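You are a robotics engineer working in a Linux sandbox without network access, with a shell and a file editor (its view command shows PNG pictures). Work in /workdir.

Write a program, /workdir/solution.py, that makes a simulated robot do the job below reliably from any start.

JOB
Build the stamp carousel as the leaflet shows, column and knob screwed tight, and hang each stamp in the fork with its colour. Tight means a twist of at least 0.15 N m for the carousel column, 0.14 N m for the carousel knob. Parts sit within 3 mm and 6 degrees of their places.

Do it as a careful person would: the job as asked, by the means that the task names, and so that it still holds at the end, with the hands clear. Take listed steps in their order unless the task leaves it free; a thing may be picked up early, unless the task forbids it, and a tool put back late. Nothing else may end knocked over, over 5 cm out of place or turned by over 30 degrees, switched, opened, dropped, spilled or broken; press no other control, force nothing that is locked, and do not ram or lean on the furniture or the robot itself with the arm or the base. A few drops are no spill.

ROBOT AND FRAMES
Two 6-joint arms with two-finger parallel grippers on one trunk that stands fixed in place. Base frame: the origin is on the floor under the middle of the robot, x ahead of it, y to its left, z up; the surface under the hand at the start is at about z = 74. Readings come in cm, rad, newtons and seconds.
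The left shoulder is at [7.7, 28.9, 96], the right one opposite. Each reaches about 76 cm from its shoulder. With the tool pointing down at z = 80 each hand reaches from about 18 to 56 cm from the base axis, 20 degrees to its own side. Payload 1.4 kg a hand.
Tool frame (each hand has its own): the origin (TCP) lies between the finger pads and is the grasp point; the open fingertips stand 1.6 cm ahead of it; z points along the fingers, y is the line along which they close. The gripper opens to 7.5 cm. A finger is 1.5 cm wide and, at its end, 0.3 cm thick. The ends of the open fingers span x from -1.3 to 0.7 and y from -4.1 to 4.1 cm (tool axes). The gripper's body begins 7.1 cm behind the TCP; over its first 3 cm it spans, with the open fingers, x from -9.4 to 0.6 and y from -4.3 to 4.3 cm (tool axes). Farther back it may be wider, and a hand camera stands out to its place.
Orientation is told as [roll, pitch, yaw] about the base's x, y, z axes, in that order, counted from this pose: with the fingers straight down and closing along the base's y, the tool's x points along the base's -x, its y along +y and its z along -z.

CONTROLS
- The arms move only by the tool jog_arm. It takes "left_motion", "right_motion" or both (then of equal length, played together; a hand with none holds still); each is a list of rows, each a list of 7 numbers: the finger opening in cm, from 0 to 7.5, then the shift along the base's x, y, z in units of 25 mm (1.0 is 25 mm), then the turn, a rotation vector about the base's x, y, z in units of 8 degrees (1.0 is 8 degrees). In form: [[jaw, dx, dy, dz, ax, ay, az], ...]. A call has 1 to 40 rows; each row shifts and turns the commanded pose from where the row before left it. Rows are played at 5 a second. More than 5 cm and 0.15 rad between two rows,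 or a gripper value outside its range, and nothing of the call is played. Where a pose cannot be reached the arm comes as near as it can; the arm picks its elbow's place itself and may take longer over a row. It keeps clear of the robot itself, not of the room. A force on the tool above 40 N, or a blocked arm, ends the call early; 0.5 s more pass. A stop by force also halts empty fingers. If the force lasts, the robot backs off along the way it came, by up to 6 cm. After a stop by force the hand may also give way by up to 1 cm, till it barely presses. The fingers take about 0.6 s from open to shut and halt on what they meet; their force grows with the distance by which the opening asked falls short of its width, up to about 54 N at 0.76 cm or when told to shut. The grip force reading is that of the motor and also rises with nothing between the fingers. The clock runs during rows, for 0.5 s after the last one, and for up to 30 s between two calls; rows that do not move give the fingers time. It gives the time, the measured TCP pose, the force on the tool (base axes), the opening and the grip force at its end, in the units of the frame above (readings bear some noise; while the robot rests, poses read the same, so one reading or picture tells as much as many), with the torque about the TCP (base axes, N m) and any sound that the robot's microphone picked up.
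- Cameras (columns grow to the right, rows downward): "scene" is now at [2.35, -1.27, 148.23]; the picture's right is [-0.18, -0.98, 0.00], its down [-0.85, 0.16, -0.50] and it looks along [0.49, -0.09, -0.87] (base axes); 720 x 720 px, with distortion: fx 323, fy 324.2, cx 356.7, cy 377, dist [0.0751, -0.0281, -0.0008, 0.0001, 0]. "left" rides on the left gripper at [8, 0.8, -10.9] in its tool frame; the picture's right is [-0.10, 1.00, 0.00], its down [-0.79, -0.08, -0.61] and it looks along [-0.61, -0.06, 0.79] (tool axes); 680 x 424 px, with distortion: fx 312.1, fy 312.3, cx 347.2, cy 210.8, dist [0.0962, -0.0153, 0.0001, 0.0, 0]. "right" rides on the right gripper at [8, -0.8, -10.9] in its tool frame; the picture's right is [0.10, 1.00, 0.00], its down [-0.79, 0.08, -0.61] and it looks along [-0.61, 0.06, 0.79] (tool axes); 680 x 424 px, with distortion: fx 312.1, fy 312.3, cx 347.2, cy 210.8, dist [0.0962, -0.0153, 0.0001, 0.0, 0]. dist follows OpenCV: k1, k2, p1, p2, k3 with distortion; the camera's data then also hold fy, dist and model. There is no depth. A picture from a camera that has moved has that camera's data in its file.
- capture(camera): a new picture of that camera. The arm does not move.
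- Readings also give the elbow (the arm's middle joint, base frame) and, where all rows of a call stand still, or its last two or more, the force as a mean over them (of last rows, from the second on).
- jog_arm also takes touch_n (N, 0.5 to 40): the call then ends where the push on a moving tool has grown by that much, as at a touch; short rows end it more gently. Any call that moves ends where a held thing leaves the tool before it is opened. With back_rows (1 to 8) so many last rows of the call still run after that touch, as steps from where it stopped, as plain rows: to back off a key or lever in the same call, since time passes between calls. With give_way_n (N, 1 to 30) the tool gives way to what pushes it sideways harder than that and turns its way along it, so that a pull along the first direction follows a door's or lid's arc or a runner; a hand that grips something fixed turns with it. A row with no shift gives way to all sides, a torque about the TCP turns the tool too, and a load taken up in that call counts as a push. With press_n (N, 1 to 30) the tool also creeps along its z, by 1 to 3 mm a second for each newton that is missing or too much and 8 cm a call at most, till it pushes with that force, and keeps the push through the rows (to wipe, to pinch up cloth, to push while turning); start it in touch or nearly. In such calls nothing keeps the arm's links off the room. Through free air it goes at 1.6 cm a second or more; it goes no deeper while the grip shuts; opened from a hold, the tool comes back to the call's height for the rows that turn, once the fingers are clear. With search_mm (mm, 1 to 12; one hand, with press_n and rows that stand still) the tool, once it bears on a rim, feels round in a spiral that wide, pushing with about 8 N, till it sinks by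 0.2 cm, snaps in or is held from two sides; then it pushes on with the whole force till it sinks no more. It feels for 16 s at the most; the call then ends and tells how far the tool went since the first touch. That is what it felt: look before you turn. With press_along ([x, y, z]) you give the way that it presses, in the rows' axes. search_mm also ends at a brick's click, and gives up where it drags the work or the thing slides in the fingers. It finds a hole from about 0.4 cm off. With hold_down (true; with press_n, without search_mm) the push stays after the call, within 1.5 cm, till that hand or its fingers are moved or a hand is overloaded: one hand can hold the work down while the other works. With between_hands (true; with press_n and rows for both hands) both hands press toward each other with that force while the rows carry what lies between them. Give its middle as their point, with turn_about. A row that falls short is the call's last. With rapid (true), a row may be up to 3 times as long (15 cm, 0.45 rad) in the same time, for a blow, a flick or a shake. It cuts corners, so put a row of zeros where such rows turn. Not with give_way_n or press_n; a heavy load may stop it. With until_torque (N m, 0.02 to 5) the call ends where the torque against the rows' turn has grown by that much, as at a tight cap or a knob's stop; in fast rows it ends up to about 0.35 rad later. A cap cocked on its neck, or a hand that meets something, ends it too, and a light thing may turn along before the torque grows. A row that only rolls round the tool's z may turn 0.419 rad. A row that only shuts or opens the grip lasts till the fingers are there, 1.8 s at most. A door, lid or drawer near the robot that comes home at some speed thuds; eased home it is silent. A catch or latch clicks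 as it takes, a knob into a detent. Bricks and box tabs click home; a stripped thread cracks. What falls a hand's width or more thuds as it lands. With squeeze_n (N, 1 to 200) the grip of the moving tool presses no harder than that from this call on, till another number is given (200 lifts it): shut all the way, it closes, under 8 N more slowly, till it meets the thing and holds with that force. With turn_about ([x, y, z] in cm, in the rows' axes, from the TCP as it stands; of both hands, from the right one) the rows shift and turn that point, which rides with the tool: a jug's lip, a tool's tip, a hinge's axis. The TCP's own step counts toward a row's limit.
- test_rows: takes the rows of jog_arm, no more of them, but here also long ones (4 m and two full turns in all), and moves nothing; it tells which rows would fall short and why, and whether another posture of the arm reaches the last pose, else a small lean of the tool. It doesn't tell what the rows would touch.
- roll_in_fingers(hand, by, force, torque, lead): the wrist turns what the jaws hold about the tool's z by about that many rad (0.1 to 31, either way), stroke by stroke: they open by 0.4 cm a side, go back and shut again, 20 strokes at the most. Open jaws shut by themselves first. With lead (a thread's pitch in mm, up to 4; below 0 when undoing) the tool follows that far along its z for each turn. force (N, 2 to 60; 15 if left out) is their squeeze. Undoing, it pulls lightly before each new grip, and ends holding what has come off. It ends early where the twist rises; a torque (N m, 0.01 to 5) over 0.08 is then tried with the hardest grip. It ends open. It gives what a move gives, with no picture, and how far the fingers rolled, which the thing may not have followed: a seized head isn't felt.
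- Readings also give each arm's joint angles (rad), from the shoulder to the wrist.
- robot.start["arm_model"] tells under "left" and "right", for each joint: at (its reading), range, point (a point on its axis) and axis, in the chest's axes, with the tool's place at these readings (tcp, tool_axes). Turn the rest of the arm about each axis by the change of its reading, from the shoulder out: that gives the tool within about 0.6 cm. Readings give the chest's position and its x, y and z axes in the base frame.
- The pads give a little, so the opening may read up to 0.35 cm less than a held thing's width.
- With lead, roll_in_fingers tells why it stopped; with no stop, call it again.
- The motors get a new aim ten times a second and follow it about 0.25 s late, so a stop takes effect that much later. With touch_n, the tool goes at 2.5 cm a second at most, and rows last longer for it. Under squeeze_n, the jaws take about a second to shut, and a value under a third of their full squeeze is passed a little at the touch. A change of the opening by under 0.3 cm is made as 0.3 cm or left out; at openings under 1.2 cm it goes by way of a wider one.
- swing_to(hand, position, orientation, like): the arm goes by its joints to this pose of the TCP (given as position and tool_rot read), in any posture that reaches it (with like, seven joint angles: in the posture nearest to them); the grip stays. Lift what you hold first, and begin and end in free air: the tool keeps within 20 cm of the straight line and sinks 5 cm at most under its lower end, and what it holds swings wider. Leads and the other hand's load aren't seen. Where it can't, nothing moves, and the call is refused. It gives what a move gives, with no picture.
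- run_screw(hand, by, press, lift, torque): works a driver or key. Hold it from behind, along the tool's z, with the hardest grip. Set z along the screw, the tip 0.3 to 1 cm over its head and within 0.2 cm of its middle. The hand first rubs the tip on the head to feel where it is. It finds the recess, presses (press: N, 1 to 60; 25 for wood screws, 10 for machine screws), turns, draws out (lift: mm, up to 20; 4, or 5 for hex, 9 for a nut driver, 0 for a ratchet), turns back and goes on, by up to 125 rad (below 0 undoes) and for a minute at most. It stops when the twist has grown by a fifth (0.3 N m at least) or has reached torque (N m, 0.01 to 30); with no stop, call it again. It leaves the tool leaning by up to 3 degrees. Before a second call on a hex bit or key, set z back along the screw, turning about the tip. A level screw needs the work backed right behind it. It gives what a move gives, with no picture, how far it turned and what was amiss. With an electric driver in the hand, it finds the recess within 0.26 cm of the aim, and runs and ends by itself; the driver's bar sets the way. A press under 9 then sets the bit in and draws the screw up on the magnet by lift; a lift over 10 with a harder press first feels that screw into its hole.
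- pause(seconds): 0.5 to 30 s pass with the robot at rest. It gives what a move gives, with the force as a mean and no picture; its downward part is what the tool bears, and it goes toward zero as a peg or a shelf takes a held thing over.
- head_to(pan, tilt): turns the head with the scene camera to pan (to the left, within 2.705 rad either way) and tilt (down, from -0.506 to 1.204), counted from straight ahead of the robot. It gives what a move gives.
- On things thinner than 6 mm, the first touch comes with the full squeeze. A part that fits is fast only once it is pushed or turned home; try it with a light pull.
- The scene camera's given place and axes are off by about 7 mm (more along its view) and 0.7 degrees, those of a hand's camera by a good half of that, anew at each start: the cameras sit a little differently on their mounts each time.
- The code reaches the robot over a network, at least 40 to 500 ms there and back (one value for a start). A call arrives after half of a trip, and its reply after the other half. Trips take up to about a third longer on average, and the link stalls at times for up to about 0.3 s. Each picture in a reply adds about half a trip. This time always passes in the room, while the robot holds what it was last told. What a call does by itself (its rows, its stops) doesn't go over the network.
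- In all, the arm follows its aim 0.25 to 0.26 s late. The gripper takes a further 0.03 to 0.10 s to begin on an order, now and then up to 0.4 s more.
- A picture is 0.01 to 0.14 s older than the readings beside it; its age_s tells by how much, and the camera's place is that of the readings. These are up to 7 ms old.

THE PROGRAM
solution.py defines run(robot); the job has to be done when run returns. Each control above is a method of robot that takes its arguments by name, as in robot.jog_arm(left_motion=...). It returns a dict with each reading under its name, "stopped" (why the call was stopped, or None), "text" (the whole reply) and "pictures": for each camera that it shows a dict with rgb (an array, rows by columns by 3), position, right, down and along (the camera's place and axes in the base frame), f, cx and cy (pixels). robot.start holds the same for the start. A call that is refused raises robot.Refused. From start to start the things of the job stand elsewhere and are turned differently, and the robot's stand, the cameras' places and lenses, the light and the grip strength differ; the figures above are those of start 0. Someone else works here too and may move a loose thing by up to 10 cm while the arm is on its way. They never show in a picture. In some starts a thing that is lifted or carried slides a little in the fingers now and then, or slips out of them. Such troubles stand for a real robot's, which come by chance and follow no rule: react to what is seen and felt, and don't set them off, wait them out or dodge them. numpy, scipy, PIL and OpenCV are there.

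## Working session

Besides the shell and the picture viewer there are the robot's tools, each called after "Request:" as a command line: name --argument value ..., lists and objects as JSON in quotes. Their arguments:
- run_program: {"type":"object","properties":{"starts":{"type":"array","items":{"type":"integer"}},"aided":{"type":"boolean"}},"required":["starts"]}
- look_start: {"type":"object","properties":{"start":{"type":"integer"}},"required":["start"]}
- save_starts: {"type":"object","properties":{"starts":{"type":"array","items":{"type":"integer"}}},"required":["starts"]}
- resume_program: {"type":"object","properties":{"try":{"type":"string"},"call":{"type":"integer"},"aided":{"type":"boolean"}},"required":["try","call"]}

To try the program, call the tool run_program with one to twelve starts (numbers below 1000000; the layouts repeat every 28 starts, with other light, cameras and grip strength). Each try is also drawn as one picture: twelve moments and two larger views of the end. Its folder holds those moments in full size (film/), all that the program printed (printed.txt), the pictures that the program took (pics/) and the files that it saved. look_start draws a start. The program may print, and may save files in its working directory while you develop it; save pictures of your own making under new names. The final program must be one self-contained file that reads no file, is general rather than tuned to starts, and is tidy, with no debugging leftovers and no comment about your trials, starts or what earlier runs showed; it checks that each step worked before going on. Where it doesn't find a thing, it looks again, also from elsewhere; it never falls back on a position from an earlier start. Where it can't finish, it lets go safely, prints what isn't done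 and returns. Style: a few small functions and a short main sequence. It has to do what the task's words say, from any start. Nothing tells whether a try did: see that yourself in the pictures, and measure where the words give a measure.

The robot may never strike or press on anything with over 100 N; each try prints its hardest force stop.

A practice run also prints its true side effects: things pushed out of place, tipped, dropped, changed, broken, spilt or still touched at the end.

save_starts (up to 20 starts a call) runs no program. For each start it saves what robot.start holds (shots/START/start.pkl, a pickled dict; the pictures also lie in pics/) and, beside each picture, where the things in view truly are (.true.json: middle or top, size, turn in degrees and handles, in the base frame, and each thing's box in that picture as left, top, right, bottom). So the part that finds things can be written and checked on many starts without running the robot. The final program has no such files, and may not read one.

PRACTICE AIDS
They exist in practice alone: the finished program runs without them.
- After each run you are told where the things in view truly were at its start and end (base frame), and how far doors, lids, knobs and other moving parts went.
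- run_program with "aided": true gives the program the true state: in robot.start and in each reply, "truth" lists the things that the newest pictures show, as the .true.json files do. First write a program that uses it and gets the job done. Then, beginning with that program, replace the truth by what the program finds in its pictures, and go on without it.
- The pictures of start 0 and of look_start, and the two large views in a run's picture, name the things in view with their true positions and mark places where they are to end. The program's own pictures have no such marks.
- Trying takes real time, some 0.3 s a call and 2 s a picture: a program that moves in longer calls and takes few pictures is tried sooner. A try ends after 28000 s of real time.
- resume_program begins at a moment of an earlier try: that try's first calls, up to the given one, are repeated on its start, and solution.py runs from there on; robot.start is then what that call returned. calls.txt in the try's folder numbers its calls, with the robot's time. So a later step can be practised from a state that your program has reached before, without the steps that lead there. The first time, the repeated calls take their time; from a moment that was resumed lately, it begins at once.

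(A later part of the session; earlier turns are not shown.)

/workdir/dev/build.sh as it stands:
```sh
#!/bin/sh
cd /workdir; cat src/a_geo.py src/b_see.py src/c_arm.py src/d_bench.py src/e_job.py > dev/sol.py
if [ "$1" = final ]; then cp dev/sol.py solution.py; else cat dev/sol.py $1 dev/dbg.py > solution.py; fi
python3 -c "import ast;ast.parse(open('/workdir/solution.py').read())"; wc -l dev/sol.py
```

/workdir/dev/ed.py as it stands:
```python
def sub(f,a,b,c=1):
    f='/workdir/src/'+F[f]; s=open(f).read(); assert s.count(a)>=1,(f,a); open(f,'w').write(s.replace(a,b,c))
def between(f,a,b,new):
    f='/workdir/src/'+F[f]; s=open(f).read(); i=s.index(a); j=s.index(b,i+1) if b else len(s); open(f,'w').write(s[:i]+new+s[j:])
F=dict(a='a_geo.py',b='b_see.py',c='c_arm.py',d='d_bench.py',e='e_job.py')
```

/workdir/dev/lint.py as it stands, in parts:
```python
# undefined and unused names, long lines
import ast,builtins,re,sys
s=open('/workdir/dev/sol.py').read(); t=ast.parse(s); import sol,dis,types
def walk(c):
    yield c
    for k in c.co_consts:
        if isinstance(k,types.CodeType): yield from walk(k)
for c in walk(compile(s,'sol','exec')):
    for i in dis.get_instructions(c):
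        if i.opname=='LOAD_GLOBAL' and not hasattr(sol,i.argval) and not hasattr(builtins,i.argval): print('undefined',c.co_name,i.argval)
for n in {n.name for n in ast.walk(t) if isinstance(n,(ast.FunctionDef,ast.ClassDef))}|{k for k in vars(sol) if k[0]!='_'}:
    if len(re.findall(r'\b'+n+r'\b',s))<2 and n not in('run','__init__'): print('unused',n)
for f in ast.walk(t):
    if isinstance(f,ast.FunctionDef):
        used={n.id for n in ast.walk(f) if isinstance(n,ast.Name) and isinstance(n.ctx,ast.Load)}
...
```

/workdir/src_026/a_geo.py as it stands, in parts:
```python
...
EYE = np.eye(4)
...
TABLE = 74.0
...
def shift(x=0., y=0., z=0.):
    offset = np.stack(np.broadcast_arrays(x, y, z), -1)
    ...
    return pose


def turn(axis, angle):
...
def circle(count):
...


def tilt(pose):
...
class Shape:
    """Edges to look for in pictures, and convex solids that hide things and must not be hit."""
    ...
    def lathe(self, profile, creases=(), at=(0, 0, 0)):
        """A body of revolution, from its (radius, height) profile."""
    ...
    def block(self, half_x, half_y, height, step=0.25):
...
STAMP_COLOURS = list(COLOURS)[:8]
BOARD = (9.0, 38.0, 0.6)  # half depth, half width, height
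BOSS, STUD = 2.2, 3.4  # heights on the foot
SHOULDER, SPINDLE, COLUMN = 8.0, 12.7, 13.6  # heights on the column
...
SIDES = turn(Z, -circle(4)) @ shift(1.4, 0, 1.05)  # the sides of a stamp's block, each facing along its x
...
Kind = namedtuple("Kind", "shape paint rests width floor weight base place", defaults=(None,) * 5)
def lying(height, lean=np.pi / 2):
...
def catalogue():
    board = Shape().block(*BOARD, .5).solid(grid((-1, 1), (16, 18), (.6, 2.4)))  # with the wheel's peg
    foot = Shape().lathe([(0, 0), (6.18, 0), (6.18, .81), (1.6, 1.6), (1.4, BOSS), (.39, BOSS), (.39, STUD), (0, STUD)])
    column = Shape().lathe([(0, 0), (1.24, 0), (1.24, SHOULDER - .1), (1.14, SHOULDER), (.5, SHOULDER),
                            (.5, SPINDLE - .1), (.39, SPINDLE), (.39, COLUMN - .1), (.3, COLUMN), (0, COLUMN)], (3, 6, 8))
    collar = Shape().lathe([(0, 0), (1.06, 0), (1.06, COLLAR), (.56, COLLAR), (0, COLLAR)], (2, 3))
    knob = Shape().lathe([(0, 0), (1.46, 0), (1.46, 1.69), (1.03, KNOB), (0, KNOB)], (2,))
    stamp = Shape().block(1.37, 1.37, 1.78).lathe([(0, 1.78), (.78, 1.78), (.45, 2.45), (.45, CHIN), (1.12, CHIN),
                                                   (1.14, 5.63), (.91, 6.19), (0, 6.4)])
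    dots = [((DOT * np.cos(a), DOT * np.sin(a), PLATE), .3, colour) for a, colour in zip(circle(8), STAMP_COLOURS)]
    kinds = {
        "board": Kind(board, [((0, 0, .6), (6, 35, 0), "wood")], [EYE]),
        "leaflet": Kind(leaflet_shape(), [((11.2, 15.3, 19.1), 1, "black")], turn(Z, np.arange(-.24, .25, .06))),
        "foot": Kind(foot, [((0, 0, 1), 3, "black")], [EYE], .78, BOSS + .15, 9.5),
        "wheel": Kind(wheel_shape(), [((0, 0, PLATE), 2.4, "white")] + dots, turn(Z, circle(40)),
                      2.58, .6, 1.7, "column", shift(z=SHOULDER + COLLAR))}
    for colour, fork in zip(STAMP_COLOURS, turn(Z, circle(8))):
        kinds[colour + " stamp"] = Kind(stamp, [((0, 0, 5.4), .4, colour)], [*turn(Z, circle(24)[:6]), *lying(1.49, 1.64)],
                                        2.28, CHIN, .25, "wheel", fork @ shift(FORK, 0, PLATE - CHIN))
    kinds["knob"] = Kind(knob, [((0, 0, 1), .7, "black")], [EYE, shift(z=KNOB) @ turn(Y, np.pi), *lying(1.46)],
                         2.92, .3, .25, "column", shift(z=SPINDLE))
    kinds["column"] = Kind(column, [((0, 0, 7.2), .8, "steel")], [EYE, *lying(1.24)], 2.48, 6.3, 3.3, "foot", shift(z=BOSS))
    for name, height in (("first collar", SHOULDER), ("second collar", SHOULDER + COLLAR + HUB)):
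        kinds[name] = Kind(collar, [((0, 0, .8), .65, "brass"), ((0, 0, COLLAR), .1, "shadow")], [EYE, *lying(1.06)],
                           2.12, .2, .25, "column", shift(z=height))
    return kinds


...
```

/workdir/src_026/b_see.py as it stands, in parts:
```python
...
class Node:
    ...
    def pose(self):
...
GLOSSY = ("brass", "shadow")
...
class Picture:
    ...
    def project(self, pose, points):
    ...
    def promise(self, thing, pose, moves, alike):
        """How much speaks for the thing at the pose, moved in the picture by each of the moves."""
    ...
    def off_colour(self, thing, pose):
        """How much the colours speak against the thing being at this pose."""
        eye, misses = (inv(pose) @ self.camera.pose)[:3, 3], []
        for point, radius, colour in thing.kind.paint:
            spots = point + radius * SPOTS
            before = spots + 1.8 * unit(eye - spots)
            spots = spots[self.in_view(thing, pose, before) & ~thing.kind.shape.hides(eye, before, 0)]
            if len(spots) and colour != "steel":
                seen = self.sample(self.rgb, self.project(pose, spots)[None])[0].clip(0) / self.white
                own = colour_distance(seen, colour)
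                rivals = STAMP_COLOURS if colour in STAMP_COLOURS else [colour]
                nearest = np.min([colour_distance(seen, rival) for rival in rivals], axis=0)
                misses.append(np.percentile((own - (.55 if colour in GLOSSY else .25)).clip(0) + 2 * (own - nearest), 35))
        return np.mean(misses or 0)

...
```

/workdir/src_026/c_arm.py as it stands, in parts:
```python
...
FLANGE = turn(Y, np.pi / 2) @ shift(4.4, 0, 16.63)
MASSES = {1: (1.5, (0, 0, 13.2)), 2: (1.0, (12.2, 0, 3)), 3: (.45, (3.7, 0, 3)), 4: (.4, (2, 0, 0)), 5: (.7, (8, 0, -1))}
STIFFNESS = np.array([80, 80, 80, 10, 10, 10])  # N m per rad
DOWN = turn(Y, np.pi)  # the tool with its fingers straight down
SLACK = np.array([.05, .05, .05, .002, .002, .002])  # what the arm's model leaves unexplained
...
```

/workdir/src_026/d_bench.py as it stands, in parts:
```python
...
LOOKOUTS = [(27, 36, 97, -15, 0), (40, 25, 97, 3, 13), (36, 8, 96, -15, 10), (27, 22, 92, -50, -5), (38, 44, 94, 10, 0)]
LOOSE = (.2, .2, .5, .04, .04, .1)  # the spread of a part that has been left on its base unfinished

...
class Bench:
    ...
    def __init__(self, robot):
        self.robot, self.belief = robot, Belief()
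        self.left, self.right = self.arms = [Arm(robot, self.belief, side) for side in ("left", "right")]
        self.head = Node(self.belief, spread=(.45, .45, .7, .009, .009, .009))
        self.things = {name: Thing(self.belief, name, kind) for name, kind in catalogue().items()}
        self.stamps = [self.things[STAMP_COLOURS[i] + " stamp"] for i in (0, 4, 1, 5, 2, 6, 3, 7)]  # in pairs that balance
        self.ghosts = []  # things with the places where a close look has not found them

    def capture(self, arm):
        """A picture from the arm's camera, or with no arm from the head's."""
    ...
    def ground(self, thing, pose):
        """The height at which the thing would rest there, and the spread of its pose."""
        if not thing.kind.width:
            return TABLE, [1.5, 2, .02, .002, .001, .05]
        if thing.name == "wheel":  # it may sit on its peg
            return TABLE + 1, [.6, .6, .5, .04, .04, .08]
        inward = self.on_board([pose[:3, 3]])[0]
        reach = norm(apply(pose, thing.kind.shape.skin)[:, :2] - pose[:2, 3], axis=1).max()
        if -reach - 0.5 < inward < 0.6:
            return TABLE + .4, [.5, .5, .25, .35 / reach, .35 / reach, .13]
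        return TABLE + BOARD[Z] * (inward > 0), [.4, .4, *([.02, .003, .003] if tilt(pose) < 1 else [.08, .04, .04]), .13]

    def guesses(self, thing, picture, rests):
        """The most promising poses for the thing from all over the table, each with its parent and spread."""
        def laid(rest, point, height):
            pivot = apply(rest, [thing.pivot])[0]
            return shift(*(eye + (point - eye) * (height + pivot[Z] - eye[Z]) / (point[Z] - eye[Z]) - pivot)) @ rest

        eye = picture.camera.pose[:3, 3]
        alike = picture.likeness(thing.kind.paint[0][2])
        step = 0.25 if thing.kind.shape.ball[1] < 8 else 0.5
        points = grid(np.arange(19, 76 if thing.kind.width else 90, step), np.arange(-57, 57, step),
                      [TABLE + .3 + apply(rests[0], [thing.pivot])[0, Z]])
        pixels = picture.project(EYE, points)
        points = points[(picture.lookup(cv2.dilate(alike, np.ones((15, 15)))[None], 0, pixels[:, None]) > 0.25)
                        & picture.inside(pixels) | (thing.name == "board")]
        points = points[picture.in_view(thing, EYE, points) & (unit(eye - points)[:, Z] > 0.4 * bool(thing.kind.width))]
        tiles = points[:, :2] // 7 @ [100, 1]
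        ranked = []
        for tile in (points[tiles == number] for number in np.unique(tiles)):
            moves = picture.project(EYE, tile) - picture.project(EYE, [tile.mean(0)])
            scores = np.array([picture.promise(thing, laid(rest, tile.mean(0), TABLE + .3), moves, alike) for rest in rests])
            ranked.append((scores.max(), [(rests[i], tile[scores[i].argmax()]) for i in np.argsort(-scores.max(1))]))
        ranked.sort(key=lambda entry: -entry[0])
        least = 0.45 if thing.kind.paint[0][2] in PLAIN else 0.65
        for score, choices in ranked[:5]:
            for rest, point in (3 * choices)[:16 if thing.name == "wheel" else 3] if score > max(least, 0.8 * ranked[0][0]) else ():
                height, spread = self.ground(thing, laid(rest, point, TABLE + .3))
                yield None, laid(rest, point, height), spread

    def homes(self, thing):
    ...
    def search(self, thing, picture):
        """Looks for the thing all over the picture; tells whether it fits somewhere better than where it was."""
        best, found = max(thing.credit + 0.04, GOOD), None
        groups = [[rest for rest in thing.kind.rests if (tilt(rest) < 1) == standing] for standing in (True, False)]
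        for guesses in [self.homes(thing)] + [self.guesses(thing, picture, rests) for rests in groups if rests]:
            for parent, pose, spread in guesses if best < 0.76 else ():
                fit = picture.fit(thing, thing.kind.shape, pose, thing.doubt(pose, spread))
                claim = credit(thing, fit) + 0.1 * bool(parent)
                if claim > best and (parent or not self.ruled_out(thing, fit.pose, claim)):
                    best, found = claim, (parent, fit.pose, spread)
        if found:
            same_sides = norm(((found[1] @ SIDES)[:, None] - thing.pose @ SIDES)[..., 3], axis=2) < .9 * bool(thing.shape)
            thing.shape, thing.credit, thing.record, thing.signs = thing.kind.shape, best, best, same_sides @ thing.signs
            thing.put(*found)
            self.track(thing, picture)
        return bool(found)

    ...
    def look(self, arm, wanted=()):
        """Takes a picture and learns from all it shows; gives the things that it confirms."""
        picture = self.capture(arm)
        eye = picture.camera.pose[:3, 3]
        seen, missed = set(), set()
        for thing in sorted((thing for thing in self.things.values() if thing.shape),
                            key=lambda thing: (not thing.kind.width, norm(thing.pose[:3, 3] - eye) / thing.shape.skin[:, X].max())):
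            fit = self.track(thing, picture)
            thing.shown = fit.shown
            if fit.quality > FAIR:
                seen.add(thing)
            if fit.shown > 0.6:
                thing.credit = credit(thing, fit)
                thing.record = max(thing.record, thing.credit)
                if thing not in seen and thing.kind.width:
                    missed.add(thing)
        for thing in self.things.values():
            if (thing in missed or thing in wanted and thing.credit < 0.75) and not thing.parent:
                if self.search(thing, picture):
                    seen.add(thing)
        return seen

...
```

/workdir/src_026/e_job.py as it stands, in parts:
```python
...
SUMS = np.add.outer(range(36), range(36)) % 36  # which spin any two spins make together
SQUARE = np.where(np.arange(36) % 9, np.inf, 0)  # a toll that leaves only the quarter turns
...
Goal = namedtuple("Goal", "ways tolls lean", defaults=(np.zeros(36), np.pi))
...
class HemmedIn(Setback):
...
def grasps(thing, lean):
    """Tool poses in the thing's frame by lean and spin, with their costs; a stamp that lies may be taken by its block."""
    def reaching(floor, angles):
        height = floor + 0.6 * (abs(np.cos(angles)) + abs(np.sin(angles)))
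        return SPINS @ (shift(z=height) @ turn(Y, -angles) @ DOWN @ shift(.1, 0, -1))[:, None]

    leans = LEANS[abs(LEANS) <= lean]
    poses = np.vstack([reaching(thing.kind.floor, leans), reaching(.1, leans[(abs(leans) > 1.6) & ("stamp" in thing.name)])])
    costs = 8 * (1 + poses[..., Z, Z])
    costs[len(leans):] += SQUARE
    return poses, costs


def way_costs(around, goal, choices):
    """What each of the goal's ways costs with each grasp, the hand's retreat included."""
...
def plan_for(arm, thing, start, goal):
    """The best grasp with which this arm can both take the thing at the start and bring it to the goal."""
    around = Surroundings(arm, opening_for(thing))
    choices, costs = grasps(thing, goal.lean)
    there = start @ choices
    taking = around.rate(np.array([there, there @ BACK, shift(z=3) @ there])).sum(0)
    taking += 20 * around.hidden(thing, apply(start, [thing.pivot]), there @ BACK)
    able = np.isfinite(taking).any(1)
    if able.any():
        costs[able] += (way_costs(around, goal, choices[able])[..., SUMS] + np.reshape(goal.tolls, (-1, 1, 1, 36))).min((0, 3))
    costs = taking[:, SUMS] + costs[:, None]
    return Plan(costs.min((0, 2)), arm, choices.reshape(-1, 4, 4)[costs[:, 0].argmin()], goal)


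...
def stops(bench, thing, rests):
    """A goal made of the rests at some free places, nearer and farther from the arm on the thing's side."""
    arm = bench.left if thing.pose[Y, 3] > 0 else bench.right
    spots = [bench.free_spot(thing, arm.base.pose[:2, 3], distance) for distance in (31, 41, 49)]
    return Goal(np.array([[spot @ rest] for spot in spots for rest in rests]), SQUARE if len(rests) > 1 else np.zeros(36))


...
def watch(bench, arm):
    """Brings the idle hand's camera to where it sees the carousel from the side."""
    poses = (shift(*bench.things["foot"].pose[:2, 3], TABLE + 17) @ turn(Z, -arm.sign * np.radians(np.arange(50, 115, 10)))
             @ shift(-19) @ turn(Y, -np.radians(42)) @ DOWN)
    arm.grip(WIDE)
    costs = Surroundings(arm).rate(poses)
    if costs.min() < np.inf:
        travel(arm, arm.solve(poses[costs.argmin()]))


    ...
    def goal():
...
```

```bash
cd /workdir/dev && cat > /tmp/e1.py <<'EOF'
from ed import *
sub('a','''    column = Shape().lathe([(0, 0), (1.24, 0), (1.24, SHOULDER - .1), (1.14, SHOULDER), (.5, SHOULDER),
                            (.5, SPINDLE - .1), (.39, SPINDLE), (.39, COLUMN - .1), (.3, COLUMN), (0, COLUMN)], (3, 6, 8))
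''','''    column = Shape().lathe([(0, 0), (1.24, 0), (1.24, SHOULDER - .1), (1.14, SHOULDER), (.5, SHOULDER),
                            (.5, SPINDLE - .1), (.39, SPINDLE), (.39, COLUMN - .1), (.3, COLUMN), (0, COLUMN)],
                           (3, 6, 8))
''')
sub('a','''        kinds[colour + " stamp"] = Kind(stamp, [((0, 0, 5.4), .4, colour)], [*turn(Z, circle(24)[:6]), *lying(1.49, 1.64)],
''','''        kinds[colour + " stamp"] = Kind(stamp, [((0, 0, 5.4), .4, colour)],
                                        [*turn(Z, circle(24)[:6]), *lying(1.49, 1.64)],
''')
sub('a','''[EYE, *lying(1.24)], 2.48, 6.3, 3.3, "foot", shift(z=BOSS))''','''[EYE, *lying(1.24)],
                           2.48, 6.3, 3.3, "foot", shift(z=BOSS))''')
sub('b','''                misses.append(np.percentile((own - (.55 if colour in GLOSSY else .25)).clip(0) + 2 * (own - nearest), 35))
''','''                leeway = .55 if colour in GLOSSY else .25
                misses.append(np.percentile((own - leeway).clip(0) + 2 * (own - nearest), 35))
''')
sub('c','''MASSES = {1: (1.5, (0, 0, 13.2)), 2: (1.0, (12.2, 0, 3)), 3: (.45, (3.7, 0, 3)), 4: (.4, (2, 0, 0)), 5: (.7, (8, 0, -1))}
''','''MASSES = {1: (1.5, (0, 0, 13.2)), 2: (1.0, (12.2, 0, 3)), 3: (.45, (3.7, 0, 3)), 4: (.4, (2, 0, 0)),
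          5: (.7, (8, 0, -1))}  # kilograms and centre of each link
''')
sub('d','''        self.stamps = [self.things[STAMP_COLOURS[i] + " stamp"] for i in (0, 4, 1, 5, 2, 6, 3, 7)]  # in pairs that balance
''','''        self.stamps = [self.things[STAMP_COLOURS[i] + " stamp"] for i in BALANCED]
''')
sub('d','''LOOSE = (.2''','''BALANCED = (0, 4, 1, 5, 2, 6, 3, 7)  # the forks in opposite pairs, so that the wheel stays level
LOOSE = (.2''')
sub('d','''        return TABLE + BOARD[Z] * (inward > 0), [.4, .4, *([.02, .003, .003] if tilt(pose) < 1 else [.08, .04, .04]), .13]
''','''        wobble = (.02, .003, .003) if tilt(pose) < 1 else (.08, .04, .04)
        return TABLE + BOARD[Z] * (inward > 0), [.4, .4, *wobble, .13]
''')
sub('d','''            moves = picture.project(EYE, tile) - picture.project(EYE, [tile.mean(0)])
            scores = np.array([picture.promise(thing, laid(rest, tile.mean(0), TABLE + .3), moves, alike) for rest in rests])
''','''            middle = tile.mean(0)
            moves = picture.project(EYE, tile) - picture.project(EYE, [middle])
            scores = np.array([picture.promise(thing, laid(rest, middle, TABLE + .3), moves, alike) for rest in rests])
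''')
sub('d','''        for score, choices in ranked[:5]:
            for rest, point in (3 * choices)[:16 if thing.name == "wheel" else 3] if score > max(least, 0.8 * ranked[0][0]) else ():
                height''','''        for score, choices in ranked[:5]:
            if score <= max(least, 0.8 * ranked[0][0]):
                break
            for rest, point in (3 * choices)[:16 if thing.name == "wheel" else 3]:
                height''')
sub('d','''            same_sides = norm(((found[1] @ SIDES)[:, None] - thing.pose @ SIDES)[..., 3], axis=2) < .9 * bool(thing.shape)
            thing.shape, thing.credit, thing.record, thing.signs = thing.kind.shape, best, best, same_sides @ thing.signs
''','''            gaps = norm(((found[1] @ SIDES)[:, None] - thing.pose @ SIDES)[..., 3], axis=2)
            thing.signs = (gaps < .9 * bool(thing.shape)) @ thing.signs
            thing.shape, thing.credit, thing.record = thing.kind.shape, best, best
''')
sub('d','''        picture = self.capture(arm)
        eye = picture.camera.pose[:3, 3]
        seen, missed = set(), set()
        for thing in sorted((thing for thing in self.things.values() if thing.shape),
                            key=lambda thing: (not thing.kind.width, norm(thing.pose[:3, 3] - eye) / thing.shape.skin[:, X].max())):
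''','''        def smallness(thing):
            return not thing.kind.width, norm((thing.pose - picture.camera.pose)[:3, 3]) / thing.shape.skin[:, X].max()

        picture = self.capture(arm)
        seen, missed = set(), set()
        for thing in sorted((thing for thing in self.things.values() if thing.shape), key=smallness):
''')
sub('e','''    """Tool poses in the thing's frame by lean and spin, with their costs; a stamp that lies may be taken by its block."""''','''    """Tool poses in the thing's frame by lean and spin, with their costs; a stamp may also be taken by its block."""''')
sub('e','''    poses = np.vstack([reaching(thing.kind.floor, leans), reaching(.1, leans[(abs(leans) > 1.6) & ("stamp" in thing.name)])])
''','''    from_below = leans[(abs(leans) > 1.6) & ("stamp" in thing.name)]
    poses = np.vstack([reaching(thing.kind.floor, leans), reaching(.1, from_below)])
''')
sub('e','''        costs[able] += (way_costs(around, goal, choices[able])[..., SUMS] + np.reshape(goal.tolls, (-1, 1, 1, 36))).min((0, 3))
''','''        tolls = np.reshape(goal.tolls, (-1, 1, 1, 36))
        costs[able] += (way_costs(around, goal, choices[able])[..., SUMS] + tolls).min((0, 3))
''')
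sub('e','''    return Goal(np.array([[spot @ rest] for spot in spots for rest in rests]), SQUARE if len(rests) > 1 else np.zeros(36))
''','''    ways = np.array([[spot @ rest] for spot in spots for rest in rests])
    return Goal(ways, SQUARE) if len(rests) > 1 else Goal(ways)
''')
sub('e','''    poses = (shift(*bench.things["foot"].pose[:2, 3], TABLE + 17) @ turn(Z, -arm.sign * np.radians(np.arange(50, 115, 10)))
             @ shift(-19) @ turn(Y, -np.radians(42)) @ DOWN)
''','''    sides = turn(Z, -arm.sign * np.radians(np.arange(50, 115, 10)))
    poses = shift(*bench.things["foot"].pose[:2, 3], TABLE + 17) @ sides @ shift(-19) @ turn(Y, -np.radians(42)) @ DOWN
''')
EOF
PYTHONPATH=. python3 /tmp/e1.py && ./build.sh && python3 lint.py && cat fake.py && (time python3 fake.py 019_start8 | tail -25)
```

```text
1711 dev/sol.py
long []
# fake.py run... : the whole job offline with an ideal robot and no pictures, from the state after the survey
from util import *
import sol,builtins
def state(run):
    L=load(run); I=[i for i,e in enumerate(L) if 'snap' in e]
    if I: b=revive(L,I[0])
    else:
        tp=Tape(L); b=Bench(tp); I=[i for i,e in enumerate(L) if e['name']=='capture']
        for j in (0,2,7): LOOK(b,tp.seek(b,I[j]),[t for t in b.things.values() if j==0 or t.kind.width or not t.shape])
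    return b
LOOK=Bench.look; OUT=[]; S=dict(rows=0,strokes=0)
def steer(a,path):
    S['rows']+=len(path)+3; q=np.clip(path[-1],*JOINT_RANGE)
    if abs(q-path[-1]).max()>.05 and (a.tool.pose[2,3]<93): OUT.append('CLIP%d'%abs(q-path[-1]).argmax())
    a.take_pose(chain(a.base.given,q)[-1]@FLANGE)
    if a.load<0: S['strokes']+=1
    a.torque=1 if a.load<0 and S['strokes']%5==0 else 0
def grip(a,o,squeeze=200): a.jaw=o; a.gap=o or a.gap; a.tool.shape=hand_shape(round(a.gap,1))
def take(a,t,squeeze=200):
    grip(a,t.kind.width); a.jaw=0; t.put(a.tool,t.pose,(.1,)*6)
    P=a.tool.pose; OUT.append('%s%d'%(a.side[0].upper(),np.degrees(np.pi-tilt(P))))
def check_hold(b,a,t): return b.look(a)
def wrapf(n):
    old=getattr(sol,n)
    def f(b,*a):
        OUT.append('stop' if n=='set_down' else '|'+a[0].name[:4]); return old(b,*a)
    setattr(sol,n,f); return f
def persist(b,step,t,attempts):
    if not t.shape: OUT.append('|%s UNSEEN'%t.name[:4]); return False
    for k in range(2):
        try: sol.take_stock(b); step(b,t); return True
        except Setback as e: OUT.append('!'+str(e)[:14]+str(t.pose[:3,3].round().astype(int).tolist()))
    return False
def setup():
    Arm.steer=steer; Arm.realign=lambda a:0; Arm.grip=grip; sol.take=take; sol.check_hold=check_hold; sol.holds_fast=lambda a,p:True
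    Bench.look=lambda b,a,w=():{t for t in b.things.values() if t.shape}
    old=sol.travel
    def travel(a,g):
        if a.jaw: grip(a,a.jaw)
        return old(a,g)
    sol.travel=travel
    return {n:wrapf(n) for n in 'set_foot screw_on slip_on hang set_down mount_column'.split()}
if __name__=='__main__':
    W=setup()
    for run in sys.argv[1:]:
        t0=time.time(); b=state(run); OUT.clear(); S['rows']=0
        for n,step in ASSEMBLY.items():
            if not persist(b,W[step.__name__],b.things[n],1): break
        else:
            todo=list(b.stamps)
            for t in todo: t.signs=4*np.eye(4)[RANDOM.integers(4)]
            for _ in range(2): todo=[t for t in todo if not persist(b,W['hang'],t,1) and t.shape]
        print(run[4:],b.things['foot'].pose[:2,3].round(),'%ds'%(time.time()-t0),' '.join(OUT),flush=True)
start8 [33. -6.] 63s |foot L20 stop |colu |foot |colu R0 R0 |firs R23 |whee L25 |seco R14 |knob R29 stop R0 R0 |red  L4 |teal L35 |oran R14 |blue R28 stop R14 |yell L29 |purp R14 |gree L30 |pink R14
real	1m5.015s
user	1m3.715s
sys	0m0.935s
```

```bash
cd /workdir/dev && cat det2.py | head -60; ls ../runs | tail -8
```

```text
from util import *
ims=[]
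for s in (sys.argv[1:] or [1,2,3,4,5,10,16,20]):
    L=load(f'009_start{s}'); tp=Tape(L); b=Bench(tp); I=[i for i,e in enumerate(L) if e['name']=='capture']
    T=list({t['name']+str(t['centre'][0]):t for i in I for t in L[i]['reply']['truth']}.values())
    for j in (0,2,7):
        arm=tp.seek(b,I[j]); t0=time.time(); seen=b.look(arm,[t for t in b.things.values() if j==0 or t.kind.width or not t.shape])
        if j in(0,7): print(s,j,'%.1fs'%(time.time()-t0),len(seen),errors(b,T),'\n   ',' '.join('%s %.2f/%.2f'%(t.name[:3],*t.__dict__.pop('dbg')) for t in b.things.values() if hasattr(t,'dbg')))
        if j in(0,2,7): im=overlay(b.capture(arm),list(b.things.values())+([arm.tool] if arm else [])); ims.append(im if arm else im[120:544,20:700])
cv2.imwrite('/workdir/view/a.png',np.vstack([np.hstack(ims[i:i+3]) for i in range(0,min(len(ims),9),3)]))
025_start3
025_start5
025_start8
025_start9
026_start18
026_start3
026_start8
026_start9
```

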